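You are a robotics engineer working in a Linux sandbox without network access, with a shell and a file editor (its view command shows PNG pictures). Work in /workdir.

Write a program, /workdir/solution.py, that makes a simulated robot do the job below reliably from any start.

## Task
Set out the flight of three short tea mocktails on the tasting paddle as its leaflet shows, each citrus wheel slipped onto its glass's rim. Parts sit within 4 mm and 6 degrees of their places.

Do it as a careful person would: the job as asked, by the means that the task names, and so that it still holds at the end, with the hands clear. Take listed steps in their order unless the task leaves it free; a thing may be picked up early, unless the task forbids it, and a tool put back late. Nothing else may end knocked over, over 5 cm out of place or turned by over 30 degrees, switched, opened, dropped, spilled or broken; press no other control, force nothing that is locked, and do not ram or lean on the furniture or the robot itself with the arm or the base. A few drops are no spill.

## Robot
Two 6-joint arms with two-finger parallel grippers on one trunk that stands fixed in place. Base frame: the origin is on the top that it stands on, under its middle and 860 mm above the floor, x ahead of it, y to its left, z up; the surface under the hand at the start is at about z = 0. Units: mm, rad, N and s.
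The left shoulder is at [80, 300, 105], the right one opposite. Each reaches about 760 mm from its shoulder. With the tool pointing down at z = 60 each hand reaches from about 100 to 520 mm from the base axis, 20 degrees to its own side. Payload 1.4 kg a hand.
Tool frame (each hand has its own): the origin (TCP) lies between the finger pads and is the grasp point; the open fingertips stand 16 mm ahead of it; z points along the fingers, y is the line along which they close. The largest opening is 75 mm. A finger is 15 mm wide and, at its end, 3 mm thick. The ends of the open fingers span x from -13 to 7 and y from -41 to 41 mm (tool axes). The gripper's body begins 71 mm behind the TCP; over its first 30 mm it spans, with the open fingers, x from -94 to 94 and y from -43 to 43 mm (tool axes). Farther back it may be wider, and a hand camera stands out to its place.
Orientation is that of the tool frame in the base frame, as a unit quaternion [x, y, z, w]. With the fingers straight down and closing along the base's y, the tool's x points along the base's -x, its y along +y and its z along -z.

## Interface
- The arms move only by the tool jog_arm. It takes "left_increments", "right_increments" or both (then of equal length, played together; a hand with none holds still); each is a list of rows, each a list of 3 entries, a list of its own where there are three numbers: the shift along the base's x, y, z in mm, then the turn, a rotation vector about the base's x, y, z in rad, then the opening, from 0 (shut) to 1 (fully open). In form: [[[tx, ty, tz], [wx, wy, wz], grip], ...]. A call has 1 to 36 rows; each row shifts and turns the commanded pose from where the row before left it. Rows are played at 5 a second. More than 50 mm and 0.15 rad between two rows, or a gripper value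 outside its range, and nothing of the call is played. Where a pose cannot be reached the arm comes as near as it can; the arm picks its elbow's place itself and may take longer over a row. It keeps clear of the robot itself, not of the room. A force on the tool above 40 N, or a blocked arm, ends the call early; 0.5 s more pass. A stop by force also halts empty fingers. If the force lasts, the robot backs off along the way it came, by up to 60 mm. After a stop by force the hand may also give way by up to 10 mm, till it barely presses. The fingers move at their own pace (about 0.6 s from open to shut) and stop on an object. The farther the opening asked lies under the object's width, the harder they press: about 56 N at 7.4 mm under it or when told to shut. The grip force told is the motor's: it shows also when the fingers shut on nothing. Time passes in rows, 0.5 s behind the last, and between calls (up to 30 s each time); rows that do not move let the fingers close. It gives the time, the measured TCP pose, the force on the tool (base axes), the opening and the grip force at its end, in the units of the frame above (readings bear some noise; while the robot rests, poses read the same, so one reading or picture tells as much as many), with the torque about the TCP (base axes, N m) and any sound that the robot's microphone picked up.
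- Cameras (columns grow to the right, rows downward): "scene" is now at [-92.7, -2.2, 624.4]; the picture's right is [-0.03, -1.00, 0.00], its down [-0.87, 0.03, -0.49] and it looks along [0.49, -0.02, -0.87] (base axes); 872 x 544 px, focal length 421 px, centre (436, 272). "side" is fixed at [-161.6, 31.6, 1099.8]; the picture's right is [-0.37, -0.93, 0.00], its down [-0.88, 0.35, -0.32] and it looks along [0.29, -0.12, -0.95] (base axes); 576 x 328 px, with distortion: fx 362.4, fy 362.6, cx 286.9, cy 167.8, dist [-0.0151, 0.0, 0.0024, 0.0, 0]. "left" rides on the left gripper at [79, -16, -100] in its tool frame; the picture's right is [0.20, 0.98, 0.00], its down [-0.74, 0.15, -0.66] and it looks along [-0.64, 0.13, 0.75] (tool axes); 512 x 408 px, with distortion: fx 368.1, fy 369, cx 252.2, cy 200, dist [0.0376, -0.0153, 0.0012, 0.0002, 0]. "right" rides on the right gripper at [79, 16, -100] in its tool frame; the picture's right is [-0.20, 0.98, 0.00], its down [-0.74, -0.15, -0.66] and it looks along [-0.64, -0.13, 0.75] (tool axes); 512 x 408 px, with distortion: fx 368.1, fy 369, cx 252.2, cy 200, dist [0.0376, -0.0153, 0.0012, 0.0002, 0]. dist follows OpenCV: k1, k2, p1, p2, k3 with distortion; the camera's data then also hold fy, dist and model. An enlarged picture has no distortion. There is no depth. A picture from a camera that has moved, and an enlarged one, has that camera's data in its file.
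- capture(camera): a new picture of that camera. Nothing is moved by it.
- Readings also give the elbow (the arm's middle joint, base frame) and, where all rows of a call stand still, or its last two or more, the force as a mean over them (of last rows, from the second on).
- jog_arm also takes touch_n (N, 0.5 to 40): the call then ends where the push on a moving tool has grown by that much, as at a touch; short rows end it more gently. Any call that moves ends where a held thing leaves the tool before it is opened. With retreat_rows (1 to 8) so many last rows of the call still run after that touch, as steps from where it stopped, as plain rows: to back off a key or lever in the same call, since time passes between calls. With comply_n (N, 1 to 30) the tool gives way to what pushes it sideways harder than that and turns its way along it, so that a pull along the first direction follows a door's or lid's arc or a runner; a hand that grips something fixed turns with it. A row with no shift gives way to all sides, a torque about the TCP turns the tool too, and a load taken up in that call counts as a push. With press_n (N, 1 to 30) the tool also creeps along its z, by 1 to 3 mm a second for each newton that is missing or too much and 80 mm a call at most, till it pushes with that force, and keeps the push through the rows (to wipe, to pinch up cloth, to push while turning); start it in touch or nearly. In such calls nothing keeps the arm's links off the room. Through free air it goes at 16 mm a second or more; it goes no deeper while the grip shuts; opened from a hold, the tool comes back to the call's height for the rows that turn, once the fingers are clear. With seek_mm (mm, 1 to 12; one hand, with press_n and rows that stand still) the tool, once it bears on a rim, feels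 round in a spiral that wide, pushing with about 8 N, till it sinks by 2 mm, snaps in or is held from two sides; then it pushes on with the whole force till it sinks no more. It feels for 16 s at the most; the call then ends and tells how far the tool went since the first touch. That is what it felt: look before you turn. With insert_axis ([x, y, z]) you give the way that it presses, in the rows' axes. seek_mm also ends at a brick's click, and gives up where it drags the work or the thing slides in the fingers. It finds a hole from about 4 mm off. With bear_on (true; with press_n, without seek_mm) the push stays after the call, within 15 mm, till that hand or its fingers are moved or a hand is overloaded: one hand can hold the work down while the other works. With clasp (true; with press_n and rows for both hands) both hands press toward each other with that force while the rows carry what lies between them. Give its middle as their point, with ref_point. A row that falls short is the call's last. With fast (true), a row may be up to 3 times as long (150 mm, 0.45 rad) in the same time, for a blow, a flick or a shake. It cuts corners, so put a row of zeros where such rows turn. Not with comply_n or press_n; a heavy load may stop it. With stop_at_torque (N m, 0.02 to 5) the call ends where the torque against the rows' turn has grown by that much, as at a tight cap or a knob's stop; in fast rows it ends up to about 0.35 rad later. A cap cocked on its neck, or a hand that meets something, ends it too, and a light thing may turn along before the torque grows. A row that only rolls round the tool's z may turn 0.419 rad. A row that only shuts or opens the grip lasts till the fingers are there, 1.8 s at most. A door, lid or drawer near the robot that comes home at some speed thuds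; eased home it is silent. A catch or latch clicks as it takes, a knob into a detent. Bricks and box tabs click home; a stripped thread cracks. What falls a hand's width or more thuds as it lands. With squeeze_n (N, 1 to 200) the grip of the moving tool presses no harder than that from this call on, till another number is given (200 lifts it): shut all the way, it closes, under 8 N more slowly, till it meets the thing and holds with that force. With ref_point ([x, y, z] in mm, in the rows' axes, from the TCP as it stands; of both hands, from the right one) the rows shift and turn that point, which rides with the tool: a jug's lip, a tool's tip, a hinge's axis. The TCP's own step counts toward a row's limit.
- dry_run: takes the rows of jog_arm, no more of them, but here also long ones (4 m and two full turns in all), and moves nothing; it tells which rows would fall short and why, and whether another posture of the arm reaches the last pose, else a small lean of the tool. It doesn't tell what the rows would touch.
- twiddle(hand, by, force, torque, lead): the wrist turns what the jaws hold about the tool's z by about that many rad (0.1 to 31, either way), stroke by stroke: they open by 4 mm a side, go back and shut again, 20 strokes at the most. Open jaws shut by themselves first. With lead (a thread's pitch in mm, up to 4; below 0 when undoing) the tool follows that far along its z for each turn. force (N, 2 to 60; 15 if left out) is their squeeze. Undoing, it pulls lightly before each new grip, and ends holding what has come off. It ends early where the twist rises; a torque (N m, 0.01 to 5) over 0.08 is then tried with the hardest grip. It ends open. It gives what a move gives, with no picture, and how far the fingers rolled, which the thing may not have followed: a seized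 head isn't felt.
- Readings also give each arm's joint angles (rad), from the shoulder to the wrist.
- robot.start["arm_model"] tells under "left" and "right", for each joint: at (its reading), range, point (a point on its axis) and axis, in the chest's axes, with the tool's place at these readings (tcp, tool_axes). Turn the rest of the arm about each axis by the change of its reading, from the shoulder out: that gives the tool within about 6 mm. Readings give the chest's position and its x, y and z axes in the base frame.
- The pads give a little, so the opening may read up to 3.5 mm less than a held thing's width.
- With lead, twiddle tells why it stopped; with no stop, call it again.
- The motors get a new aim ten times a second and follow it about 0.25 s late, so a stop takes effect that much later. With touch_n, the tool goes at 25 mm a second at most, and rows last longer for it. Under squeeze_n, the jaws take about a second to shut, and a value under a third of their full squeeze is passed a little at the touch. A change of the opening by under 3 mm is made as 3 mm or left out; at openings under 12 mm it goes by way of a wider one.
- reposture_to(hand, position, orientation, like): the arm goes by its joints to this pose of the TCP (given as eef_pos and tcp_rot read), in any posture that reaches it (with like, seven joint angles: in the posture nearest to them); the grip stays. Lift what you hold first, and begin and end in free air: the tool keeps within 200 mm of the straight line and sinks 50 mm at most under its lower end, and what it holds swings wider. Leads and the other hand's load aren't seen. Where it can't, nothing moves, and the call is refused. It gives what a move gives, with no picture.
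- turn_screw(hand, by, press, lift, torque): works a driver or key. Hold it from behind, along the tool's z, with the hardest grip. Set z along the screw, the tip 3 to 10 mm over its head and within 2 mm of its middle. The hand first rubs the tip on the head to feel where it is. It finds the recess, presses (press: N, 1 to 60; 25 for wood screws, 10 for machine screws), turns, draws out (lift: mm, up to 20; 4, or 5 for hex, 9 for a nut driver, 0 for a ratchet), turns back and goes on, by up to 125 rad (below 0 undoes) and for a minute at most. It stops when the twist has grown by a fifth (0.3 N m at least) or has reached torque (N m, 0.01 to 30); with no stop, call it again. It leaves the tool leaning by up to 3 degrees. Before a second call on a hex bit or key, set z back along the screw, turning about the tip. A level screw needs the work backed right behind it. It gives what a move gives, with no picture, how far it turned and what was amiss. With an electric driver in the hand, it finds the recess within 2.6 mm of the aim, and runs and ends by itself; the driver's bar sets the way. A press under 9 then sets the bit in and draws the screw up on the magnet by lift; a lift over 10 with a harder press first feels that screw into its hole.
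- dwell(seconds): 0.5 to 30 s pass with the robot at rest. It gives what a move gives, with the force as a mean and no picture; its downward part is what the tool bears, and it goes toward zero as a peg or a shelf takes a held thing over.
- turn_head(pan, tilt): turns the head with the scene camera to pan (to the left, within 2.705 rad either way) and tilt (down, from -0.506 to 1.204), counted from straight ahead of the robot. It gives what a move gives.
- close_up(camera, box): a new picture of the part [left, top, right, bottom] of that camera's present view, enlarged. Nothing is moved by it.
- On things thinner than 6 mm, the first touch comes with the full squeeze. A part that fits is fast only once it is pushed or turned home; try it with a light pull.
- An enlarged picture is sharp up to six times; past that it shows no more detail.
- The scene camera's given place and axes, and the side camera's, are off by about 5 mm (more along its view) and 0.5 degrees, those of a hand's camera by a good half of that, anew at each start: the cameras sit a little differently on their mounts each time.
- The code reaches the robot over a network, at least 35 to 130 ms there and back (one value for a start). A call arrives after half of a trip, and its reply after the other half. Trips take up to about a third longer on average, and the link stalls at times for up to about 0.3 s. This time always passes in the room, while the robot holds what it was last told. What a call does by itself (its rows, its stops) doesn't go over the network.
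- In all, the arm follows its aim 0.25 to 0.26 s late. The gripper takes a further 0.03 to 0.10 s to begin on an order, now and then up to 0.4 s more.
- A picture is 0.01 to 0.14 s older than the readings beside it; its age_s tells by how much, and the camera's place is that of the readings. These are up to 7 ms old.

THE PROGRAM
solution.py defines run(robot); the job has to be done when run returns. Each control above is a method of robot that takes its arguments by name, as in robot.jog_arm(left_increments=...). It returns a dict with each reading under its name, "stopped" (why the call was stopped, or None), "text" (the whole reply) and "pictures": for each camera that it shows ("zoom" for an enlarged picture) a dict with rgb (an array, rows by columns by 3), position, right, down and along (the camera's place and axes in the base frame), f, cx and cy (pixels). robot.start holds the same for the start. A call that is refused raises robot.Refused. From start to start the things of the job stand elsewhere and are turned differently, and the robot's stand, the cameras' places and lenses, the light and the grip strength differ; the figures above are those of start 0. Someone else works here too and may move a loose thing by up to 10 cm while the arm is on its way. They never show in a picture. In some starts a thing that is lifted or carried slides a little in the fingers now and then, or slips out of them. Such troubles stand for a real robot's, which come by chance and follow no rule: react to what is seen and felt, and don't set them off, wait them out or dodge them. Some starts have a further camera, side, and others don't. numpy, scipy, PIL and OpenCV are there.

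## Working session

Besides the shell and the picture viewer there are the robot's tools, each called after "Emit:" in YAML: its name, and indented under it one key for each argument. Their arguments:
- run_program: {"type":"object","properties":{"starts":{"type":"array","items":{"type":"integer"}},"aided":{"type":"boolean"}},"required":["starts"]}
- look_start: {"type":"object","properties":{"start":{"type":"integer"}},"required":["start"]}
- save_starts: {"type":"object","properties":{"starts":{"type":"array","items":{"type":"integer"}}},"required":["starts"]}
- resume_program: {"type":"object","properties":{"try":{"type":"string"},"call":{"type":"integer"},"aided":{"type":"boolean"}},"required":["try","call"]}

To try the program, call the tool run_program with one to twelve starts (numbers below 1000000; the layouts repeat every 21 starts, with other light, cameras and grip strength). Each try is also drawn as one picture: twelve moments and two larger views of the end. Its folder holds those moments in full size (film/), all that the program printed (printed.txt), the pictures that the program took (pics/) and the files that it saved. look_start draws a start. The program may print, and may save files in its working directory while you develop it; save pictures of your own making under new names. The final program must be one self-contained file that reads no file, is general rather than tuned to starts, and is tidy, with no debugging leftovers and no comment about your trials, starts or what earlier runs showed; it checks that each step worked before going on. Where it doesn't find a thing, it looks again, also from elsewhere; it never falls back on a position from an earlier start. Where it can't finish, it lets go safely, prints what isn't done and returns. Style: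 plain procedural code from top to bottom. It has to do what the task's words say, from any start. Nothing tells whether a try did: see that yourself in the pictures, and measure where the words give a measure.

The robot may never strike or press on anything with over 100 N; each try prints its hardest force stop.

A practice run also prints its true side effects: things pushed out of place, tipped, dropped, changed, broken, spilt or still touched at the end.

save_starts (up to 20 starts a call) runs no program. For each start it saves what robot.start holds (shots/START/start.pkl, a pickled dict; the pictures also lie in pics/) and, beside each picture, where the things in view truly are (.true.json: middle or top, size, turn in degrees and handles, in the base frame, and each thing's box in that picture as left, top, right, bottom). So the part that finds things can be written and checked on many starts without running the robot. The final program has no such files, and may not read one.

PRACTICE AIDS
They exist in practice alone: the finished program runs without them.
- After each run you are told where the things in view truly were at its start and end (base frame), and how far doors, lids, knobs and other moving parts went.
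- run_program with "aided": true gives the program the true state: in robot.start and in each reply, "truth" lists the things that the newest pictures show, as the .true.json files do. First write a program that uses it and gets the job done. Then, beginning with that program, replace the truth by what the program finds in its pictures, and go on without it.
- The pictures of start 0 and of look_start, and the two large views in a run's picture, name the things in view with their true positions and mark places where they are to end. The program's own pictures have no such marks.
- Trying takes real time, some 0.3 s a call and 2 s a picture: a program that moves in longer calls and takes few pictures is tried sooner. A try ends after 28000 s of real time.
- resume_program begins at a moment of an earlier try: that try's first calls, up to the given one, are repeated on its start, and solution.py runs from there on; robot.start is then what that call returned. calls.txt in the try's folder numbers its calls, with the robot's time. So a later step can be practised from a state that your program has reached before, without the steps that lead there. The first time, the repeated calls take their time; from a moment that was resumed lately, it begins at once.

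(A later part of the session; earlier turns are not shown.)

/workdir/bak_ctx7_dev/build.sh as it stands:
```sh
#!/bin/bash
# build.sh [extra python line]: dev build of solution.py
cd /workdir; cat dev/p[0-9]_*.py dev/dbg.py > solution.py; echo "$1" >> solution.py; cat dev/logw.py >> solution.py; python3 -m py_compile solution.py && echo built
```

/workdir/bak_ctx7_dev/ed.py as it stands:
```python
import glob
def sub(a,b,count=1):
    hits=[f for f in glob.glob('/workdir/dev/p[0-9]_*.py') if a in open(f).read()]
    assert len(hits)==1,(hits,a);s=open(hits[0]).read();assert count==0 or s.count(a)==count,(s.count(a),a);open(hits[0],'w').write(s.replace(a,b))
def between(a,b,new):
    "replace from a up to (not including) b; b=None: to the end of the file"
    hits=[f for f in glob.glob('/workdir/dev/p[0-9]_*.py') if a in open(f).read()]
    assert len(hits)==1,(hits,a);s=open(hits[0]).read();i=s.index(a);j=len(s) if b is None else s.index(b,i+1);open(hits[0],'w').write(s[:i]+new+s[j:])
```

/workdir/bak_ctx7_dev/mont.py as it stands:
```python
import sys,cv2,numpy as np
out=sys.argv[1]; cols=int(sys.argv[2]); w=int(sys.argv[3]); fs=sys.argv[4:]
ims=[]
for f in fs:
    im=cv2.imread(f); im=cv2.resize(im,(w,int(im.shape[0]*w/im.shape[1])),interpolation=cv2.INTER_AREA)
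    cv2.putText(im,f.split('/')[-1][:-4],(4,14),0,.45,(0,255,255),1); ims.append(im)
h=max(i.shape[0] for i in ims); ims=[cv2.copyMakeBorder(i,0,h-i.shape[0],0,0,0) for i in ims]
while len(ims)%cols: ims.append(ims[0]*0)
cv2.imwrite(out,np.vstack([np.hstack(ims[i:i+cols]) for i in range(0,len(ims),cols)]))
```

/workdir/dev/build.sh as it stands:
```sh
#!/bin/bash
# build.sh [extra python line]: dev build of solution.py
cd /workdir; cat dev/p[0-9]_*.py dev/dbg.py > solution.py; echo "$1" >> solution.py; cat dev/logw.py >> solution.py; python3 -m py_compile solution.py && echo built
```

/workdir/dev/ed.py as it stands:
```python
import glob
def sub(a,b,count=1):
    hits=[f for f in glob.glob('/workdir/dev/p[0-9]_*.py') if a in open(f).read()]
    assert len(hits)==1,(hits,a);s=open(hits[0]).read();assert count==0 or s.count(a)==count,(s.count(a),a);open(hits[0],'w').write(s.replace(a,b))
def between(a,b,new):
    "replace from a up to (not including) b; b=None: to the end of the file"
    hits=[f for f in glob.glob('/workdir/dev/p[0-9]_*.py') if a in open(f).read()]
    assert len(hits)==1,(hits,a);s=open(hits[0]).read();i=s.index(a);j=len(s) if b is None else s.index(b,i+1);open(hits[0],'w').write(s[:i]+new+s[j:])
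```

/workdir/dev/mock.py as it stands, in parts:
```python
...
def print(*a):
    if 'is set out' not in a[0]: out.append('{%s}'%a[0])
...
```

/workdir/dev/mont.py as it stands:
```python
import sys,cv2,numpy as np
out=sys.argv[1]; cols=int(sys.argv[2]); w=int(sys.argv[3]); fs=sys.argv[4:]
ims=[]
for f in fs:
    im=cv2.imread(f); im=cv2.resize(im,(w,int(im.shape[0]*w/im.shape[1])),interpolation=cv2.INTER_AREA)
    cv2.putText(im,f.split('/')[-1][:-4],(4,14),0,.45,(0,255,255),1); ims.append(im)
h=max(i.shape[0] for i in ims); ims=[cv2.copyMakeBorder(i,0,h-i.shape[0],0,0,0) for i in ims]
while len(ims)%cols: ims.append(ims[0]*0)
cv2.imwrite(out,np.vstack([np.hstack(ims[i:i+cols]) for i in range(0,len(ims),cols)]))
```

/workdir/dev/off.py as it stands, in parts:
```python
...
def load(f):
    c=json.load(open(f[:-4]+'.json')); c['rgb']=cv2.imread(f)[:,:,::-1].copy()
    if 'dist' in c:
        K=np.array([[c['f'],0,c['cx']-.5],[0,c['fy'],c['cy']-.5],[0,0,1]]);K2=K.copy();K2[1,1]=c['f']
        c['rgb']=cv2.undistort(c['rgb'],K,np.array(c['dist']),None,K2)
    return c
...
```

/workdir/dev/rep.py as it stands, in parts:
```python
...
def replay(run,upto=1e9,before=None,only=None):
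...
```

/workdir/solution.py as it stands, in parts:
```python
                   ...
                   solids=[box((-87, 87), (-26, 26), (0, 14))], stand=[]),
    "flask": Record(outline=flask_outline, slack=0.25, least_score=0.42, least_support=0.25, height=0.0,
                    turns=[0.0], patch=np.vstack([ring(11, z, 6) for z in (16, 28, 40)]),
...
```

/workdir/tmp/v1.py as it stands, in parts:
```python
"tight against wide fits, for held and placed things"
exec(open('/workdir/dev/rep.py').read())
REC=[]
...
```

View /workdir/shots/14/pics/000_scene.png

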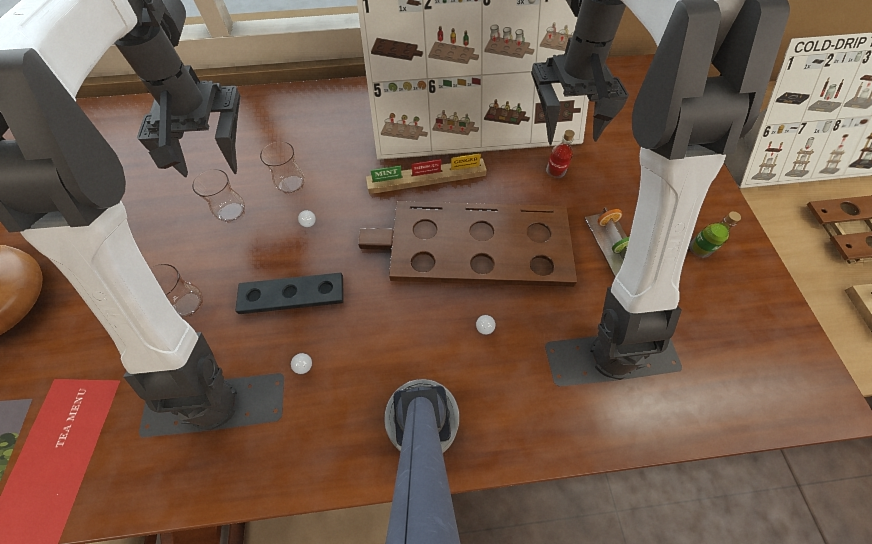

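```bash
cd /workdir && grep -E "\] +(==|travel).*|release .* card" runs/022_start3/log.txt | grep -A3 "== .* card" | head -12 | cut -c1-80; python3 - <<'E'
import pickle,numpy as np
F=pickle.load(open('/workdir/runs/022_start3/fits.pkl','rb'));L=pickle.load(open('/workdir/runs/022_start3/log.pkl','rb'))
print(sorted({(c,L[c][1]['camera'][0]) for c,n,ok,p in F if 'card' in n and c>850 and L[c][1]['camera']!='scene'}))
E
```

```text
[851] == red card 0 left 8.6 tilt 41 t None
[852]   travel right [-106.  -526.   232.4] miss [ 1.7  1.8 -0.8]
[855]   travel left [433.8 -30.7 141.8] miss [-4.1  2.9 -3.2]
[858]   travel left [451.5 -43.2  88.7] miss [ 2.5 -1.2  5.1]
--
[921] == green card 2 right 10.0 tilt 41 t None
[923]   travel left [-78.6 515.4 220.5] miss [-1.1  2.5  0.9]
[926]   travel right [433.7 -97.6 143.1] miss [-3.4 -3.6 -1.9]
[929]   travel right [452.1 -88.3  84.5] miss [1.3 0.3 1.5]
--
[996] == green card 2 right 12.7 tilt 41 t None
[998]   travel right [ 244.  -244.7  145. ] miss [-1.1  1.3  0.5]
[(856, 'l'), (859, 'l'), (867, 'l'), (882, 'l'), (884, 'l'), (896, 'l'), (908, 'l'), (920, 'l'), (927, 'r'), (930, 'r'), (939, 'r'), (953, 'r'), (956, 'r'), (966, 'r'), (972, 'r'), (984, 'r'), (995, 'r'), (999, 'r'), (1002, 'r'), (1009, 'r'), (1022, 'r'), (1024, 'r'), (1034, 'r'), (1039, 'r'), (1050, 'r'), (1061, 'r'), (1065, 'r'), (1068, 'r'), (1076, 'r'), (1089, 'r'), (1092, 'r'), (1109, 'r'), (1115, 'r'), (1124, 'r'), (1127, 'r'), (1137, 'r'), (1148, 'r'), (1151, 'r'), (1161, 'r'), (1172, 'r')]
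```

```bash
cd /workdir && python3 dev/ov.py 022_start3 4 380 859n 867n 930n 939n 896n 995n 1076n 1172n
```

```text
(no output)
```

View /workdir/tmp/a.png

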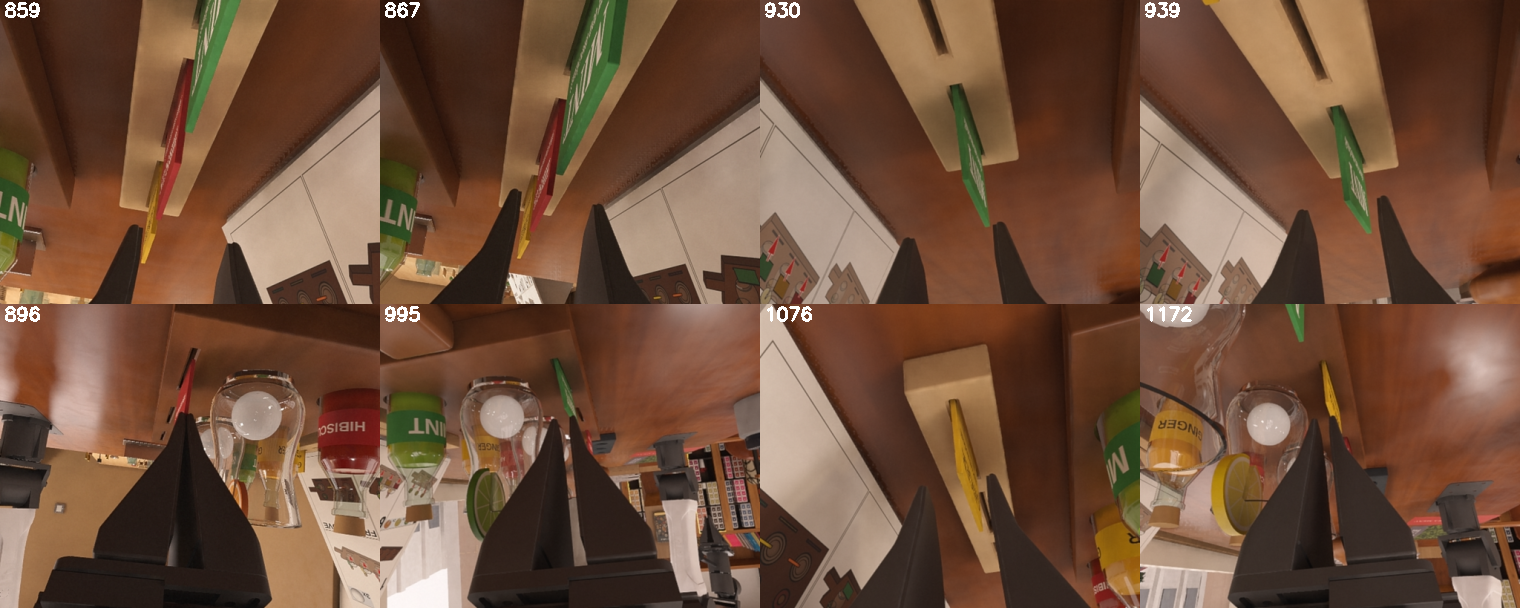

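```bash
cd /workdir && ls runs/002_start0/pics/*zoom.png runs/003_start14/pics/*zoom.png; python3 dev/mont.py tmp/a.png 3 520 $(ls runs/002_start0/pics/*zoom.png | head -9)
```

```text
runs/002_start0/pics/003_zoom.png
runs/002_start0/pics/004_zoom.png
runs/002_start0/pics/005_zoom.png
runs/002_start0/pics/006_zoom.png
runs/002_start0/pics/007_zoom.pngls: cannot access 'runs/003_start14/pics/*zoom.png': No such file or directory
```

View /workdir/tmp/a.png

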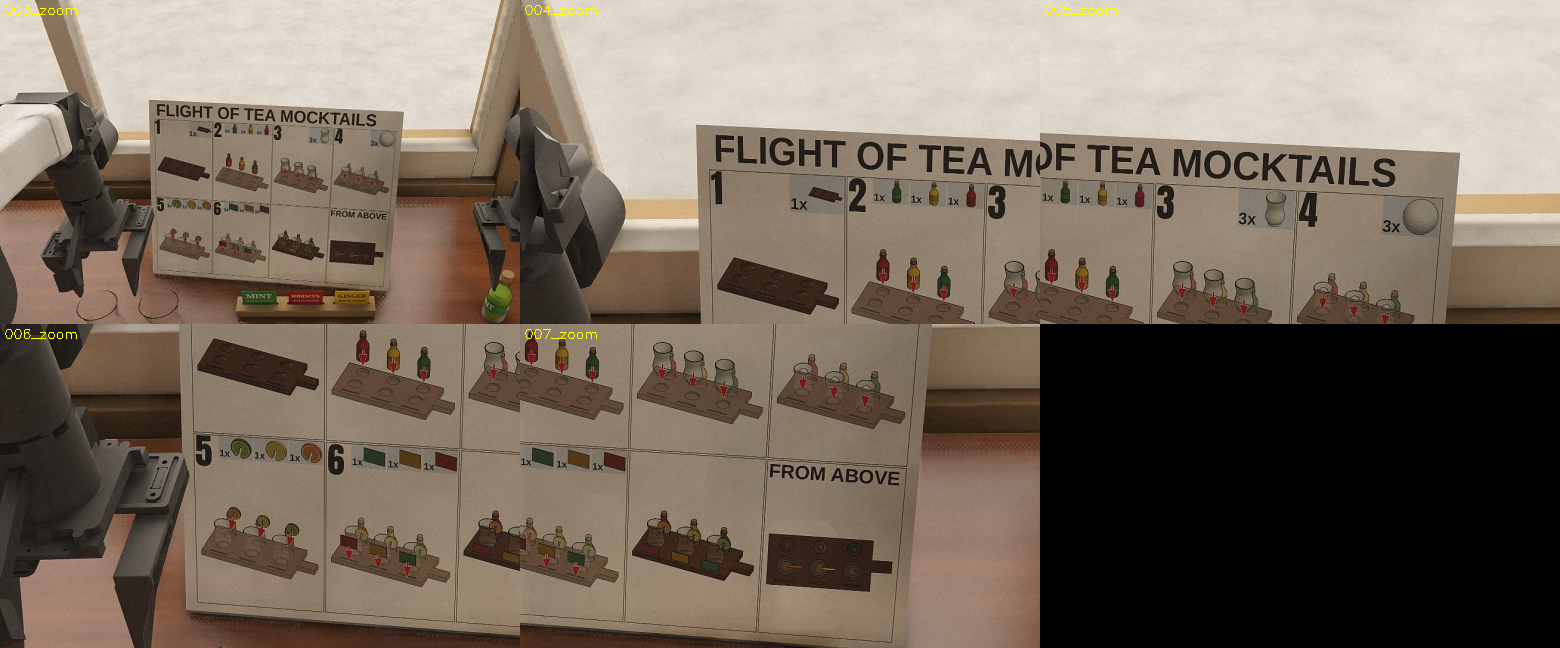

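```bash
cd /workdir && export OMP_NUM_THREADS=1 OPENBLAS_NUM_THREADS=1; sleep 60; tail -1 tmp/m1.txt;  tail -1 tmp/m2.txt; cat tmp/d1.txt tmp/d2.txt tmp/e1.txt tmp/e2.txt
```

```text
9 f0R10/0 f1R10/0 f2R10/0 g2R27/1 g1L20/1 g0L10/0 b2R5/20 b1L5/20 b0L5/20 w0R0/3 w1R10/2 w2R10/3 c2R34/10l0 c0L41/9l0 c1R27/14l1 44s 665
19 f0R41/3 f1R27/1 f2R10/0 g2L10/0 g1L10/0 g0L10/0 b2L5/20 b1L5/20 b0L5/20 w0R24/4 w1L24/2 w2R0/2 c2L10/18l1 c0L34/11l0 c1R27/14l1 45s 667
0 p2:76/67 tray [0.81 0.8 ] f4:64/0 f5:67/0 f2:74/0 g3:76/0 g4:76/0 g4:71/0 c1:65/0 c1:67/36 c1:64/0 w2:49/29 w2:59/28 w2:69/35 b2:100/0 b2:95/0 b4:92/0 42s
1 p4:83/64 tray [0.91 0.57 0.53] f2:46/0 f3:49/0 f5:63/0 g6:87/0 g6:85/0 g4:77/0 c7:69/0 c5:65/0 c5:65/0 w5:49/30 w5:50/36 w5:55/39 b4:110/0 b5:91/0 b5:81/0 39s
6 p9:89/80 tray [0.97 0.95 0.51] f5:72/0 f9:77/0 f9:75/0 g5:85/0 g3:83/0 g6:82/0 c9:72/0 c9:71/0 c7:68/34 w8:51/37 w9:59/23 w8:61/40 b1:105/0 b5:94/0 b LOST/0.00 41s
7 p5:91/74 tray [0.86 0.77] f7:74/0 f9:73/0 f7:69/0 g4:75/43 g2:73/43 g3:70/43 c7:64/0 c4:70/0 c5:66/0 w9:60/35 w9:66/28 w9:75/42 b4:108/0 b6:108/0 b1:107/0 40s
```

```bash
cd /workdir && export OMP_NUM_THREADS=1 OPENBLAS_NUM_THREADS=1; python3 dev/mock.py 7 14; cat tmp/d1.txt tmp/d2.txt | cut -c1-170
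```

```text
7 f1R20/0 f2R10/0 f0R15/1 RELAY f0L10/0 g2L10/0 g1L10/1 g0L10/0 b2L5/20 b0L5/20 b1R5/20 w0R17/3 w1R0/2 w2R0/3 c2L20/18l1 c0L41/10l0 c1R27/14l1 79s 717
14 f2R10/0 f1R10/0 f0R10/0 g0L41/3 g1L27/1 g2L10/0 b0R5/20 b1R40/22 b2L20/20 w1R24/3 w0R20/4 w2R10/3 RELAY w2R31/5 c0R10/21l1 c1R10/58l1F c2L41/49l0F 68s 720
0 p2:76/67 tray [0.81 0.8 ] f4:64/0 f5:67/0 f2:74/0 g3:76/0 g4:76/0 g4:71/0 c1:65/0 c1:67/36 c1:64/0 w2:49/29 w2:59/28 w2:69/35 b2:100/0 b2:95/0 b4:92/0 42s
1 p4:83/64 tray [0.91 0.57 0.53] f2:46/0 f3:49/0 f5:63/0 g6:87/0 g6:85/0 g4:77/0 c7:69/0 c5:65/0 c5:65/0 w5:49/30 w5:50/36 w5:55/39 b4:110/0 b5:91/0 b5:81/0 39s
2 p7:78/61 tray [0.88 0.86 0.51] f12:67/0 f17:60/31 f14:67/0 g9:83/0 g9:80/0 g9:76/0 c13:65/38 c13:67/36 c12:61/0 w14:53/37 w15:52/0 w16:65/43 b9:106/0 b9:104/0 b9:82/0 3
3 p5:80/55 tray [0.82 0.79] f3:56/0 f1:66/0 f1:71/0 g3:72/0 g3:67/0 g2:61/0 c2:62/0 c1:66/0 c2:57/0 w1:65/0 w1:65/30 w2:70/33 b2:105/0 b3:101/0 b2:77/0 57s
4 p3:83/70 tray [0.94 0.54 0.5 ] f5:73/0 f6:71/0 f7:77/0 g5:80/41 g5:69/41 g6:66/41 c9:71/0 c9:69/35 c8:62/0 w7:72/44 w8:74/0 w9:68/47 b5:106/0 b5:100/0 b6:95/0 55s
6 p9:89/80 tray [0.97 0.95 0.51] f5:72/0 f9:77/0 f9:75/0 g5:85/0 g3:83/0 g6:82/0 c9:72/0 c9:71/0 c7:68/34 w8:51/37 w9:59/23 w8:61/40 b1:105/0 b5:94/0 b LOST/0.00 41s
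7 p5:91/74 tray [0.86 0.77] f7:74/0 f9:73/0 f7:69/0 g4:75/43 g2:73/43 g3:70/43 c7:64/0 c4:70/0 c5:66/0 w9:60/35 w9:66/28 w9:75/42 b4:108/0 b6:108/0 b1:107/0 40s
8 p1:81/65 tray [0.88 0.86] f2:71/0 f5:72/0 f5:72/0 g4:84/0 g5:82/0 g5:74/0 c1:60/0 c1:66/34 c1:67/0 w5:53/37 w5:58/31 w5:60/36 b3:106/0 b3:106/0 b5:95/0 35s
9 p4:74/55 tray [0.96 0.94 0.5 ] f10:63/0 f13:67/31 f11:80/0 g3:80/0 g3:78/0 g5:77/0 c6:60/35 c6:66/0 c4:61/0 w10:55/33 w10:57/25 w11:59/36 b6:104/0 b4:103/0 b3:73/0 52s
10 p1:90/67 tray [0.89 0.88] f7:63/0 f9:62/0 f4:66/0 g3:78/0 g6:76/0 g5:66/0 c4:65/35 c4:67/0 c3:67/0 w5:54/33 w5:56/0 w6:62/37 b4:103/0 b3:94/0 b4:89/0 62s
```

```bash
cd /workdir && PYTHONPATH=dev python3 - <<'E'
from ed import *
sub('outline=flask_outline, slack=0.25, least_score=0.42','outline=flask_outline, slack=0.25, least_score=0.36')
E
dev/build.sh "TIME_LIMIT=2100"; python3 - <<'E'
# quick smoke test of the dev hooks on recorded data
import os,sys
os.environ['OMP_NUM_THREADS']='1'
src=open('/workdir/dev/rep.py').read();exec(src)
n=0
for r in replay('022_start3',140):
    n+=1
print(n,r.thing.name,r.ok,r.err)
E
python3 -m pyflakes solution.py 2>/dev/null | head
```

```text
built
57 yellow flask True [-0.3  -0.25  0.8 ]
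```

Emit:
run_program:
  starts: [12,13,14,15,16,17,18,19,1,11,29,28]
  aided: true

```text
start 12: the program ran to its end; ended at 1525 s after 1212 calls; force stops 0; side effects: none; picture: runs/023_start12/film.png
truly, at the start (base frame, mm): tasting paddle middle [304.0, -24.0, 9.0], turned -88.0 degrees; small tulip glass middle [150.0, 141.0, 45.0], turned -6.0 degrees; ice ball middle [450.0, 262.0, 15.0], turned 42.0 degrees; orange wheel middle [345.0, -264.0, 27.0], turned -90.0 degrees; red mocktail flask middle [432.0, -393.0, 49.0], turned 60.0 degrees; red name card middle [434.0, 23.0, 26.0], turned -93.0 degrees; small tulip glass middle [380.0, 426.0, 45.0], turned -93.0 degrees; ice ball middle [154.0, 23.0, 15.0], turned 135.0 degrees; lemon wheel middle [229.0, -265.0, 27.0], turned -90.0 degrees; yellow mocktail flask middle [442.0, -233.0, 49.0], turned 61.0 degrees; yellow name card middle [430.0, -53.0, 26.0], turned -93.0 degrees; small tulip glass middle [360.0, 300.0, 45.0], turned 23.0 degrees; ice ball middle [125.0, 217.0, 15.0], turned 81.0 degrees; lime wheel middle [287.0, -264.0, 27.0], turned -90.0 degrees; green mocktail flask middle [367.0, -356.0, 49.0], turned 80.0 degrees; green name card middle [438.0, 99.0, 26.0], turned -93.0 degrees
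truly, at the end (base frame, mm): tasting paddle middle [304.0, -24.0, 9.0], turned -88.0 degrees; small tulip glass middle [288.0, -94.0, 57.0], turned -49.0 degrees; ice ball middle [284.0, 8.0, 39.0], turned -16.0 degrees; orange wheel middle [283.0, 78.0, 98.0], turned -85.0 degrees; red mocktail flask middle [348.0, 107.0, 57.0], turned 107.0 degrees; red name card middle [237.0, 105.0, 28.0], turned -89.0 degrees; small tulip glass middle [282.0, 106.0, 57.0], turned -137.0 degrees; ice ball middle [289.0, -93.0, 39.0], turned 80.0 degrees; lemon wheel middle [286.0, -21.0, 98.0], turned -85.0 degrees; yellow mocktail flask middle [351.0, 8.0, 57.0], turned 93.0 degrees; yellow name card middle [239.0, 4.0, 28.0], turned -88.0 degrees; small tulip glass middle [285.0, 7.0, 57.0], turned -50.0 degrees; ice ball middle [283.0, 107.0, 39.0], turned 39.0 degrees; lime wheel middle [289.0, -122.0, 98.0], turned -86.0 degrees; green mocktail flask middle [354.0, -92.0, 57.0], turned 127.0 degrees; green name card middle [242.0, -95.0, 28.0], turned -88.0 degrees

start 13: the program ran to its end; ended at 1392 s after 1209 calls; force stops 0; side effects: none; picture: runs/023_start13/film.png
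truly, at the start (base frame, mm): tasting paddle middle [298.0, -55.0, 9.0], turned -93.0 degrees; small tulip glass middle [367.0, 204.0, 45.0], turned -33.0 degrees; ice ball middle [138.0, 32.0, 15.0], turned -41.0 degrees; orange wheel middle [353.0, -292.0, 27.0], turned -91.0 degrees; red mocktail flask middle [312.0, -425.0, 49.0], turned -5.0 degrees; red name card middle [437.0, -33.0, 26.0], turned -86.0 degrees; small tulip glass middle [215.0, 395.0, 45.0], turned -154.0 degrees; lemon wheel middle [237.0, -290.0, 27.0], turned -91.0 degrees; yellow mocktail flask middle [454.0, -201.0, 49.0], turned 91.0 degrees; yellow name card middle [442.0, -109.0, 26.0], turned -86.0 degrees; small tulip glass middle [310.0, 305.0, 45.0], turned 118.0 degrees; ice ball middle [110.0, 93.0, 15.0], turned -171.0 degrees; lime wheel middle [295.0, -291.0, 27.0], turned -91.0 degrees; green mocktail flask middle [162.0, -332.0, 49.0], turned 141.0 degrees; green name card middle [431.0, 43.0, 26.0], turned -86.0 degrees; garnish rail middle [295.0, -291.0, 16.0], turned -1.0 degrees
truly, at the end (base frame, mm): tasting paddle middle [298.0, -55.0, 9.0], turned -93.0 degrees; small tulip glass middle [285.0, 75.0, 57.0], turned -49.0 degrees; ice ball middle [276.0, -124.0, 39.0], turned -101.0 degrees; orange wheel middle [283.0, 47.0, 98.0], turned -93.0 degrees; red mocktail flask middle [351.0, 72.0, 57.0], turned 82.0 degrees; red name card middle [239.0, 77.0, 28.0], turned -92.0 degrees; small tulip glass middle [276.0, -124.0, 57.0], turned 98.0 degrees; ice ball middle [285.0, 74.0, 39.0], turned -138.0 degrees; lemon wheel middle [279.0, -51.0, 98.0], turned -95.0 degrees; yellow mocktail flask middle [346.0, -27.0, 57.0], turned -168.0 degrees; yellow name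 card middle [234.0, -23.0, 28.0], turned -92.0 degrees; small tulip glass middle [281.0, -24.0, 57.0], turned -1.0 degrees; ice ball middle [281.0, -23.0, 39.0], turned -143.0 degrees; lime wheel middle [276.0, -152.0, 98.0], turned 87.0 degrees; green mocktail flask middle [343.0, -127.0, 57.0], turned 167.0 degrees; green name card middle [231.0, -122.0, 28.0], turned -92.0 degrees

start 14: the program ran to its end; ended at 1322 s after 1191 calls; force stops 0; side effects: none; picture: runs/023_start14/film.png
truly, at the start (base frame, mm): tasting paddle middle [289.0, -104.0, 9.0], turned 81.0 degrees; small tulip glass middle [224.0, 359.0, 45.0], turned -101.0 degrees; ice ball middle [101.0, 171.0, 15.0], turned 4.0 degrees; orange wheel middle [296.0, -363.0, 27.0], turned -83.0 degrees; red mocktail flask middle [436.0, -309.0, 49.0], turned -124.0 degrees; red name card middle [447.0, -54.0, 26.0], turned -85.0 degrees; small tulip glass middle [403.0, 310.0, 45.0], turned -177.0 degrees; ice ball middle [129.0, -113.0, 15.0], turned -49.0 degrees; lemon wheel middle [181.0, -377.0, 27.0], turned -83.0 degrees; yellow mocktail flask middle [302.0, -496.0, 49.0], turned -14.0 degrees; yellow name card middle [453.0, -130.0, 26.0], turned -85.0 degrees; small tulip glass middle [456.0, 204.0, 45.0], turned 57.0 degrees; ice ball middle [367.0, 171.0, 15.0], turned -9.0 degrees; lime wheel middle [238.0, -370.0, 27.0], turned -83.0 degrees; green mocktail flask middle [231.0, -516.0, 49.0], turned -45.0 degrees; green name card middle [440.0, 22.0, 26.0], turned -85.0 degrees
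truly, at the end (base frame, mm): tasting paddle middle [289.0, -104.0, 9.0], turned 81.0 degrees; small tulip glass middle [319.0, -37.0, 57.0], turned 177.0 degrees; ice ball middle [318.0, -36.0, 39.0], turned 31.0 degrees; orange wheel middle [291.0, -207.0, 98.0], turned 80.0 degrees; red mocktail flask middle [222.0, -224.0, 57.0], turned -118.0 degrees; red name card middle [334.0, -243.0, 28.0], turned 81.0 degrees; small tulip glass middle [302.0, -137.0, 57.0], turned 130.0 degrees; ice ball middle [287.0, -233.0, 39.0], turned -101.0 degrees; lemon wheel middle [306.0, -109.0, 98.0], turned 80.0 degrees; yellow mocktail flask middle [237.0, -125.0, 57.0], turned 52.0 degrees; yellow name card middle [348.0, -144.0, 28.0], turned 81.0 degrees; small tulip glass middle [287.0, -235.0, 57.0], turned 19.0 degrees; ice ball middle [311.0, -132.0, 39.0], turned -41.0 degrees; lime wheel middle [324.0, -10.0, 98.0], turned 80.0 degrees; green mocktail flask middle [253.0, -27.0, 57.0], turned 82.0 degrees; green name card middle [363.0, -45.0, 28.0], turned -99.0 degrees

start 15: the program ran to its end; ended at 1389 s after 1193 calls; force stops 0; side effects: none; picture: runs/023_start15/film.png
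truly, at the start (base frame, mm): tasting paddle middle [302.0, 78.0, 9.0], turned -87.0 degrees; small tulip glass middle [122.0, 190.0, 45.0], turned 44.0 degrees; ice ball middle [322.0, 535.0, 15.0], turned -118.0 degrees; orange wheel middle [346.0, -198.0, 27.0], turned -91.0 degrees; red mocktail flask middle [100.0, -143.0, 49.0], turned -129.0 degrees; red name card middle [444.0, 91.0, 26.0], turned -91.0 degrees; small tulip glass middle [452.0, 525.0, 45.0], turned -92.0 degrees; ice ball middle [385.0, 448.0, 15.0], turned 119.0 degrees; lemon wheel middle [230.0, -197.0, 27.0], turned -91.0 degrees; yellow mocktail flask middle [453.0, -119.0, 49.0], turned -25.0 degrees; yellow name card middle [442.0, 15.0, 26.0], turned -91.0 degrees; small tulip glass middle [337.0, 342.0, 45.0], turned 104.0 degrees; ice ball middle [321.0, 414.0, 15.0], turned -108.0 degrees; lime wheel middle [288.0, -197.0, 27.0], turned -91.0 degrees; green mocktail flask middle [462.0, -304.0, 49.0], turned -142.0 degrees; green name card middle [445.0, 167.0, 26.0], turned -91.0 degrees
truly, at the end (base frame, mm): tasting paddle middle [302.0, 78.0, 9.0], turned -87.0 degrees; small tulip glass middle [278.0, 207.0, 57.0], turned 63.0 degrees; ice ball middle [292.0, 110.0, 39.0], turned 149.0 degrees; orange wheel middle [279.0, 180.0, 98.0], turned -84.0 degrees; red mocktail flask middle [343.0, 211.0, 57.0], turned -7.0 degrees; red name card middle [231.0, 204.0, 28.0], turned -87.0 degrees; small tulip glass middle [282.0, 106.0, 57.0], turned -165.0 degrees; ice ball middle [277.0, 207.0, 39.0], turned 91.0 degrees; lemon wheel middle [283.0, 79.0, 98.0], turned -87.0 degrees; yellow mocktail flask middle [348.0, 110.0, 57.0], turned 8.0 degrees; yellow name card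 middle [237.0, 104.0, 28.0], turned -87.0 degrees; small tulip glass middle [288.0, 7.0, 57.0], turned 78.0 degrees; ice ball middle [289.0, 8.0, 39.0], turned -177.0 degrees; lime wheel middle [290.0, -20.0, 98.0], turned -88.0 degrees; green mocktail flask middle [354.0, 11.0, 57.0], turned -109.0 degrees; green name card middle [242.0, 5.0, 28.0], turned -87.0 degrees

start 16: the program ran to its end; ended at 1289 s after 1078 calls; force stops 0; side effects: none; picture: runs/023_start16/film.png
truly, at the start (base frame, mm): tasting paddle middle [321.0, -106.0, 9.0], turned -93.0 degrees; small tulip glass middle [442.0, 278.0, 45.0], turned -20.0 degrees; ice ball middle [360.0, 234.0, 15.0], turned 102.0 degrees; orange wheel middle [461.0, -373.0, 27.0], turned -90.0 degrees; red mocktail flask middle [270.0, -485.0, 49.0], turned 144.0 degrees; red name card middle [449.0, -125.0, 26.0], turned -89.0 degrees; small tulip glass middle [99.0, 32.0, 45.0], turned 81.0 degrees; ice ball middle [188.0, -27.0, 15.0], turned 175.0 degrees; lemon wheel middle [345.0, -373.0, 27.0], turned -90.0 degrees; yellow mocktail flask middle [402.0, -460.0, 49.0], turned -102.0 degrees; yellow name card middle [451.0, -201.0, 26.0], turned -89.0 degrees; small tulip glass middle [349.0, 156.0, 45.0], turned -131.0 degrees; ice ball middle [456.0, 60.0, 15.0], turned 45.0 degrees; lime wheel middle [403.0, -373.0, 27.0], turned -90.0 degrees; green mocktail flask middle [191.0, -174.0, 49.0], turned 23.0 degrees; green name card middle [447.0, -49.0, 26.0], turned -89.0 degrees
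truly, at the end (base frame, mm): tasting paddle middle [321.0, -106.0, 9.0], turned -93.0 degrees; small tulip glass middle [305.0, -74.0, 57.0], turned -68.0 degrees; ice ball middle [304.0, -74.0, 39.0], turned 52.0 degrees; orange wheel middle [309.0, -3.0, 98.0], turned 84.0 degrees; red mocktail flask middle [376.0, 21.0, 57.0], turned -130.0 degrees; red name card middle [264.0, 28.0, 28.0], turned -93.0 degrees; small tulip glass middle [311.0, 25.0, 57.0], turned 137.0 degrees; ice ball middle [299.0, -175.0, 39.0], turned 97.0 degrees; lemon wheel middle [303.0, -102.0, 98.0], turned 86.0 degrees; yellow mocktail flask middle [370.0, -79.0, 57.0], turned -40.0 degrees; yellow name card middle [258.0, -72.0, 28.0], turned -94.0 degrees; small tulip glass middle [298.0, -175.0, 57.0], turned -165.0 degrees; ice ball middle [310.0, 25.0, 39.0], turned 72.0 degrees; lime wheel middle [295.0, -203.0, 98.0], turned 87.0 degrees; green mocktail flask middle [364.0, -179.0, 57.0], turned 20.0 degrees; green name card middle [252.0, -171.0, 28.0], turned -93.0 degrees

start 17: the program ran to its end; ended at 1468 s after 1234 calls; force stops 0; side effects: flight lemon broken; picture: runs/023_start17/film.png
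truly, at the start (base frame, mm): tasting paddle middle [289.0, -25.0, 9.0], turned -88.0 degrees; small tulip glass middle [264.0, 445.0, 45.0], turned -172.0 degrees; ice ball middle [168.0, 294.0, 15.0], turned -95.0 degrees; orange wheel middle [374.0, -289.0, 27.0], turned -94.0 degrees; red mocktail flask middle [408.0, -427.0, 49.0], turned 149.0 degrees; red name card middle [459.0, -18.0, 26.0], turned -90.0 degrees; small tulip glass middle [313.0, 263.0, 45.0], turned 84.0 degrees; ice ball middle [383.0, 384.0, 15.0], turned 147.0 degrees; lemon wheel middle [258.0, -281.0, 27.0], turned -94.0 degrees; yellow mocktail flask middle [418.0, -196.0, 49.0], turned 153.0 degrees; yellow name card middle [459.0, -94.0, 26.0], turned -90.0 degrees; small tulip glass middle [149.0, 94.0, 45.0], turned 131.0 degrees; ice ball middle [445.0, 176.0, 15.0], turned -175.0 degrees; lime wheel middle [316.0, -285.0, 27.0], turned -94.0 degrees; green mocktail flask middle [232.0, -391.0, 49.0], turned 40.0 degrees; green name card middle [459.0, 58.0, 26.0], turned -90.0 degrees
truly, at the end (base frame, mm): tasting paddle middle [289.0, -25.0, 9.0], turned -88.0 degrees; small tulip glass middle [267.0, 105.0, 57.0], turned 129.0 degrees; ice ball middle [266.0, 106.0, 39.0], turned -166.0 degrees; orange wheel middle [268.0, 78.0, 98.0], turned -86.0 degrees; red mocktail flask middle [333.0, 107.0, 57.0], turned -134.0 degrees; red name card middle [220.0, 104.0, 28.0], turned -88.0 degrees; small tulip glass middle [270.0, 5.0, 57.0], turned 11.0 degrees; ice ball middle [274.0, -94.0, 39.0], turned 72.0 degrees; lemon wheel middle [272.0, -22.0, 98.0], turned -90.0 degrees; yellow mocktail flask middle [336.0, 7.0, 57.0], turned 170.0 degrees; yellow name card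 middle [224.0, 4.0, 28.0], turned -88.0 degrees; small tulip glass middle [274.0, -95.0, 57.0], turned 74.0 degrees; ice ball middle [271.0, -4.0, 39.0], turned 148.0 degrees; lime wheel middle [275.0, -123.0, 98.0], turned -92.0 degrees; green mocktail flask middle [340.0, -92.0, 57.0], turned 102.0 degrees; green name card middle [228.0, -96.0, 28.0], turned -88.0 degrees

start 18: the program ran to its end; ended at 1407 s after 1120 calls; force stops 0; side effects: none; picture: runs/023_start18/film.png
truly, at the start (base frame, mm): tasting paddle middle [320.0, 74.0, 9.0], turned -94.0 degrees; small tulip glass middle [330.0, 412.0, 45.0], turned 88.0 degrees; ice ball middle [234.0, 516.0, 15.0], turned -169.0 degrees; orange wheel middle [314.0, -183.0, 27.0], turned -84.0 degrees; red mocktail flask middle [445.0, -203.0, 49.0], turned -145.0 degrees; red name card middle [458.0, 124.0, 26.0], turned -85.0 degrees; small tulip glass middle [314.0, 525.0, 45.0], turned 41.0 degrees; ice ball middle [133.0, 372.0, 15.0], turned 155.0 degrees; lemon wheel middle [198.0, -195.0, 27.0], turned -84.0 degrees; yellow mocktail flask middle [235.0, -337.0, 49.0], turned -172.0 degrees; yellow name card middle [464.0, 48.0, 26.0], turned -85.0 degrees; small tulip glass middle [96.0, 146.0, 45.0], turned -99.0 degrees; ice ball middle [174.0, 131.0, 15.0], turned 62.0 degrees; lime wheel middle [256.0, -189.0, 27.0], turned -84.0 degrees; green mocktail flask middle [103.0, 12.0, 49.0], turned 61.0 degrees; green name card middle [451.0, 200.0, 26.0], turned -85.0 degrees
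truly, at the end (base frame, mm): tasting paddle middle [320.0, 74.0, 9.0], turned -94.0 degrees; small tulip glass middle [304.0, 105.0, 57.0], turned 58.0 degrees; ice ball middle [304.0, 105.0, 39.0], turned 95.0 degrees; orange wheel middle [310.0, 177.0, 98.0], turned -92.0 degrees; red mocktail flask middle [377.0, 201.0, 57.0], turned -118.0 degrees; red name card middle [264.0, 209.0, 28.0], turned -94.0 degrees; small tulip glass middle [297.0, 6.0, 57.0], turned -37.0 degrees; ice ball middle [310.0, 204.0, 39.0], turned 55.0 degrees; lemon wheel middle [300.0, 77.0, 98.0], turned -93.0 degrees; yellow mocktail flask middle [369.0, 101.0, 57.0], turned -68.0 degrees; yellow name card middle [258.0, 109.0, 28.0], turned -94.0 degrees; small tulip glass middle [310.0, 204.0, 57.0], turned -58.0 degrees; ice ball middle [298.0, 6.0, 39.0], turned 103.0 degrees; lime wheel middle [296.0, -21.0, 98.0], turned -94.0 degrees; green mocktail flask middle [363.0, 2.0, 57.0], turned 102.0 degrees; green name card middle [251.0, 8.0, 28.0], turned -94.0 degrees

start 19: the program ran to its end; ended at 1362 s after 1147 calls; force stops 0; side effects: none; picture: runs/023_start19/film.png
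truly, at the start (base frame, mm): tasting paddle middle [315.0, 88.0, 9.0], turned -91.0 degrees; small tulip glass middle [346.0, 548.0, 45.0], turned -91.0 degrees; ice ball middle [367.0, 316.0, 15.0], turned -52.0 degrees; orange wheel middle [324.0, -146.0, 27.0], turned -82.0 degrees; red mocktail flask middle [441.0, -327.0, 49.0], turned 153.0 degrees; red name card middle [454.0, 163.0, 26.0], turned -101.0 degrees; small tulip glass middle [144.0, 484.0, 45.0], turned 70.0 degrees; ice ball middle [118.0, 79.0, 15.0], turned 144.0 degrees; lemon wheel middle [209.0, -162.0, 27.0], turned -82.0 degrees; yellow mocktail flask middle [282.0, -264.0, 49.0], turned 43.0 degrees; yellow name card middle [440.0, 89.0, 26.0], turned -101.0 degrees; small tulip glass middle [339.0, 426.0, 45.0], turned 137.0 degrees; ice ball middle [111.0, 135.0, 15.0], turned 12.0 degrees; lime wheel middle [266.0, -154.0, 27.0], turned -82.0 degrees; green mocktail flask middle [279.0, -335.0, 49.0], turned 76.0 degrees; green name card middle [469.0, 238.0, 26.0], turned -101.0 degrees
truly, at the end (base frame, mm): tasting paddle middle [315.0, 88.0, 9.0], turned -91.0 degrees; small tulip glass middle [298.0, 118.0, 57.0], turned -152.0 degrees; ice ball middle [298.0, 218.0, 39.0], turned -70.0 degrees; orange wheel middle [298.0, 191.0, 98.0], turned -87.0 degrees; red mocktail flask middle [366.0, 218.0, 57.0], turned -178.0 degrees; red name card middle [253.0, 220.0, 28.0], turned -91.0 degrees; small tulip glass middle [295.0, 20.0, 57.0], turned -22.0 degrees; ice ball middle [295.0, 20.0, 39.0], turned 159.0 degrees; lemon wheel middle [297.0, 90.0, 98.0], turned -94.0 degrees; yellow mocktail flask middle [363.0, 117.0, 57.0], turned 117.0 degrees; yellow name card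 middle [251.0, 119.0, 28.0], turned -91.0 degrees; small tulip glass middle [299.0, 219.0, 57.0], turned 106.0 degrees; ice ball middle [297.0, 120.0, 39.0], turned 29.0 degrees; lime wheel middle [295.0, -8.0, 98.0], turned -91.0 degrees; green mocktail flask middle [361.0, 18.0, 57.0], turned 120.0 degrees; green name card middle [249.0, 19.0, 28.0], turned -91.0 degrees

start 1: the program ran to its end; ended at 1346 s after 1205 calls; force stops 0; side effects: none; picture: runs/023_start1/film.png
truly, at the start (base frame, mm): tasting paddle middle [336.0, -129.0, 9.0], turned -90.0 degrees; small tulip glass middle [404.0, 177.0, 45.0], turned -92.0 degrees; ice ball middle [346.0, 250.0, 15.0], turned 98.0 degrees; orange wheel middle [352.0, -373.0, 27.0], turned -64.0 degrees; red mocktail flask middle [160.0, -533.0, 49.0], turned -164.0 degrees; red name card middle [462.0, -79.0, 26.0], turned -89.0 degrees; small tulip glass middle [435.0, 304.0, 45.0], turned -161.0 degrees; ice ball middle [456.0, 80.0, 15.0], turned -115.0 degrees; lemon wheel middle [247.0, -423.0, 27.0], turned -64.0 degrees; yellow mocktail flask middle [139.0, -449.0, 49.0], turned -2.0 degrees; yellow name card middle [463.0, -155.0, 26.0], turned -89.0 degrees; small tulip glass middle [72.0, 83.0, 45.0], turned -179.0 degrees; ice ball middle [136.0, -112.0, 15.0], turned 19.0 degrees; lime wheel middle [299.0, -398.0, 27.0], turned -64.0 degrees; green mocktail flask middle [459.0, -491.0, 49.0], turned -157.0 degrees; green name card middle [461.0, -3.0, 26.0], turned -89.0 degrees
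truly, at the end (base frame, mm): tasting paddle middle [336.0, -129.0, 9.0], turned -90.0 degrees; small tulip glass middle [318.0, 1.0, 57.0], turned -139.0 degrees; ice ball middle [327.0, -100.0, 39.0], turned 61.0 degrees; orange wheel middle [316.0, -27.0, 98.0], turned 88.0 degrees; red mocktail flask middle [384.0, 0.0, 57.0], turned -44.0 degrees; red name card middle [273.0, 1.0, 28.0], turned -90.0 degrees; small tulip glass middle [318.0, -98.0, 57.0], turned 154.0 degrees; ice ball middle [318.0, 0.0, 39.0], turned -85.0 degrees; lemon wheel middle [319.0, -126.0, 98.0], turned 88.0 degrees; yellow mocktail flask middle [383.0, -99.0, 57.0], turned 114.0 degrees; yellow name card middle [272.0, -98.0, 28.0], turned -91.0 degrees; small tulip glass middle [317.0, -199.0, 57.0], turned 167.0 degrees; ice ball middle [318.0, -199.0, 39.0], turned -28.0 degrees; lime wheel middle [317.0, -227.0, 98.0], turned 88.0 degrees; green mocktail flask middle [383.0, -199.0, 57.0], turned -142.0 degrees; green name card middle [271.0, -199.0, 28.0], turned -91.0 degrees

start 11: the program ran to its end; ended at 1349 s after 1172 calls; force stops 0; side effects: none; picture: runs/023_start11/film.png
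truly, at the start (base frame, mm): tasting paddle middle [316.0, 75.0, 9.0], turned -89.0 degrees; small tulip glass middle [354.0, 541.0, 45.0], turned 42.0 degrees; ice ball middle [346.0, 354.0, 15.0], turned 5.0 degrees; orange wheel middle [371.0, -181.0, 27.0], turned -87.0 degrees; red mocktail flask middle [469.0, -93.0, 49.0], turned 35.0 degrees; red name card middle [435.0, 69.0, 26.0], turned -91.0 degrees; small tulip glass middle [178.0, 217.0, 45.0], turned 129.0 degrees; ice ball middle [461.0, 261.0, 15.0], turned 26.0 degrees; lemon wheel middle [255.0, -187.0, 27.0], turned -87.0 degrees; yellow mocktail flask middle [97.0, -20.0, 49.0], turned -177.0 degrees; yellow name card middle [435.0, -7.0, 26.0], turned -91.0 degrees; small tulip glass middle [428.0, 358.0, 45.0], turned -59.0 degrees; ice ball middle [382.0, 466.0, 15.0], turned -103.0 degrees; lime wheel middle [313.0, -184.0, 27.0], turned -87.0 degrees; green mocktail flask middle [389.0, -286.0, 49.0], turned 51.0 degrees; green name card middle [436.0, 145.0, 26.0], turned -91.0 degrees
truly, at the end (base frame, mm): tasting paddle middle [316.0, 75.0, 9.0], turned -89.0 degrees; small tulip glass middle [297.0, 105.0, 57.0], turned -45.0 degrees; ice ball middle [300.0, 5.0, 39.0], turned -54.0 degrees; orange wheel middle [296.0, 177.0, 98.0], turned -86.0 degrees; red mocktail flask middle [362.0, 206.0, 57.0], turned 37.0 degrees; red name card middle [249.0, 202.0, 28.0], turned -89.0 degrees; small tulip glass middle [295.0, 204.0, 57.0], turned 130.0 degrees; ice ball middle [295.0, 204.0, 39.0], turned 73.0 degrees; lemon wheel middle [298.0, 79.0, 98.0], turned -86.0 degrees; yellow mocktail flask middle [364.0, 106.0, 57.0], turned 65.0 degrees; yellow name card middle [251.0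, 104.0, 28.0], turned -89.0 degrees; small tulip glass middle [300.0, 5.0, 57.0], turned -87.0 degrees; ice ball middle [298.0, 106.0, 39.0], turned -174.0 degrees; lime wheel middle [302.0, -23.0, 98.0], turned -87.0 degrees; green mocktail flask middle [366.0, 7.0, 57.0], turned 82.0 degrees; green name card middle [254.0, 4.0, 28.0], turned -89.0 degrees

start 29: the program ran to its end; ended at 1254 s after 1135 calls; force stops 0; side effects: none; picture: runs/023_start29/film.png
truly, at the start (base frame, mm): tasting paddle middle [331.0, -111.0, 9.0], turned -91.0 degrees; small tulip glass middle [447.0, 134.0, 45.0], turned -141.0 degrees; ice ball middle [86.0, -13.0, 15.0], turned 3.0 degrees; orange wheel middle [389.0, -399.0, 27.0], turned -83.0 degrees; red mocktail flask middle [164.0, -189.0, 49.0], turned 81.0 degrees; red name card middle [456.0, -163.0, 26.0], turned -91.0 degrees; small tulip glass middle [331.0, 316.0, 45.0], turned 88.0 degrees; ice ball middle [343.0, 249.0, 15.0], turned 146.0 degrees; lemon wheel middle [274.0, -414.0, 27.0], turned -83.0 degrees; yellow mocktail flask middle [201.0, -494.0, 49.0], turned -119.0 degrees; yellow name card middle [454.0, -239.0, 26.0], turned -91.0 degrees; small tulip glass middle [413.0, 262.0, 45.0], turned 170.0 degrees; ice ball middle [208.0, -70.0, 15.0], turned -111.0 degrees; lime wheel middle [331.0, -407.0, 27.0], turned -83.0 degrees; green mocktail flask middle [355.0, -528.0, 49.0], turned -2.0 degrees; green name card middle [458.0, -87.0, 26.0], turned -91.0 degrees
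truly, at the end (base frame, mm): tasting paddle middle [331.0, -111.0, 9.0], turned -91.0 degrees; small tulip glass middle [312.0, -181.0, 57.0], turned -156.0 degrees; ice ball middle [316.0, 18.0, 39.0], turned 103.0 degrees; orange wheel middle [317.0, -9.0, 98.0], turned 88.0 degrees; red mocktail flask middle [381.0, 18.0, 57.0], turned 111.0 degrees; red name card middle [270.0, 20.0, 28.0], turned -92.0 degrees; small tulip glass middle [317.0, 19.0, 57.0], turned 71.0 degrees; ice ball middle [315.0, -80.0, 39.0], turned 99.0 degrees; lemon wheel middle [312.0, -108.0, 98.0], turned 90.0 degrees; yellow mocktail flask middle [380.0, -82.0, 57.0], turned -30.0 degrees; yellow name card middle [268.0, -79.0, 28.0], turned -92.0 degrees; small tulip glass middle [314.0, -81.0, 57.0], turned 124.0 degrees; ice ball middle [313.0, -181.0, 39.0], turned 157.0 degrees; lime wheel middle [311.0, -209.0, 98.0], turned 84.0 degrees; green mocktail flask middle [378.0, -182.0, 57.0], turned 55.0 degrees; green name card middle [265.0, -179.0, 28.0], turned -91.0 degrees

start 28: the program ran to its end; ended at 1364 s after 1224 calls; force stops 0; side effects: none; picture: runs/023_start28/film.png
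truly, at the start (base frame, mm): tasting paddle middle [304.0, 45.0, 9.0], turned -94.0 degrees; small tulip glass middle [343.0, 436.0, 45.0], turned -83.0 degrees; ice ball middle [167.0, 19.0, 15.0], turned 43.0 degrees; orange wheel middle [405.0, -224.0, 27.0], turned -95.0 degrees; red mocktail flask middle [138.0, -249.0, 49.0], turned 16.0 degrees; red name card middle [452.0, 104.0, 26.0], turned -93.0 degrees; small tulip glass middle [425.0, 321.0, 45.0], turned -96.0 degrees; ice ball middle [193.0, 499.0, 15.0], turned -131.0 degrees; lemon wheel middle [290.0, -213.0, 27.0], turned -95.0 degrees; yellow mocktail flask middle [417.0, -316.0, 49.0], turned 60.0 degrees; yellow name card middle [448.0, 28.0, 26.0], turned -93.0 degrees; small tulip glass middle [457.0, 419.0, 45.0], turned 82.0 degrees; ice ball middle [107.0, 150.0, 15.0], turned 135.0 degrees; lime wheel middle [347.0, -218.0, 27.0], turned -95.0 degrees; green mocktail flask middle [456.0, -125.0, 49.0], turned 154.0 degrees; green name card middle [456.0, 180.0, 26.0], turned -93.0 degrees
truly, at the end (base frame, mm): tasting paddle middle [304.0, 45.0, 9.0], turned -94.0 degrees; small tulip glass middle [282.0, -23.0, 57.0], turned -132.0 degrees; ice ball middle [287.0, 76.0, 39.0], turned 22.0 degrees; orange wheel middle [293.0, 148.0, 98.0], turned -93.0 degrees; red mocktail flask middle [360.0, 172.0, 57.0], turned 147.0 degrees; red name card middle [248.0, 178.0, 28.0], turned -94.0 degrees; small tulip glass middle [295.0, 176.0, 57.0], turned -116.0 degrees; ice ball middle [291.0, -24.0, 39.0], turned 111.0 degrees; lemon wheel middle [287.0, 48.0, 98.0], turned -93.0 degrees; yellow mocktail flask middle [353.0, 72.0, 57.0], turned 116.0 degrees; yellow name card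 middle [242.0, 79.0, 28.0], turned -94.0 degrees; small tulip glass middle [289.0, 76.0, 57.0], turned 19.0 degrees; ice ball middle [296.0, 175.0, 39.0], turned 161.0 degrees; lime wheel middle [279.0, -51.0, 98.0], turned -98.0 degrees; green mocktail flask middle [347.0, -27.0, 57.0], turned -179.0 degrees; green name card middle [236.0, -21.0, 28.0], turned -94.0 degrees
```

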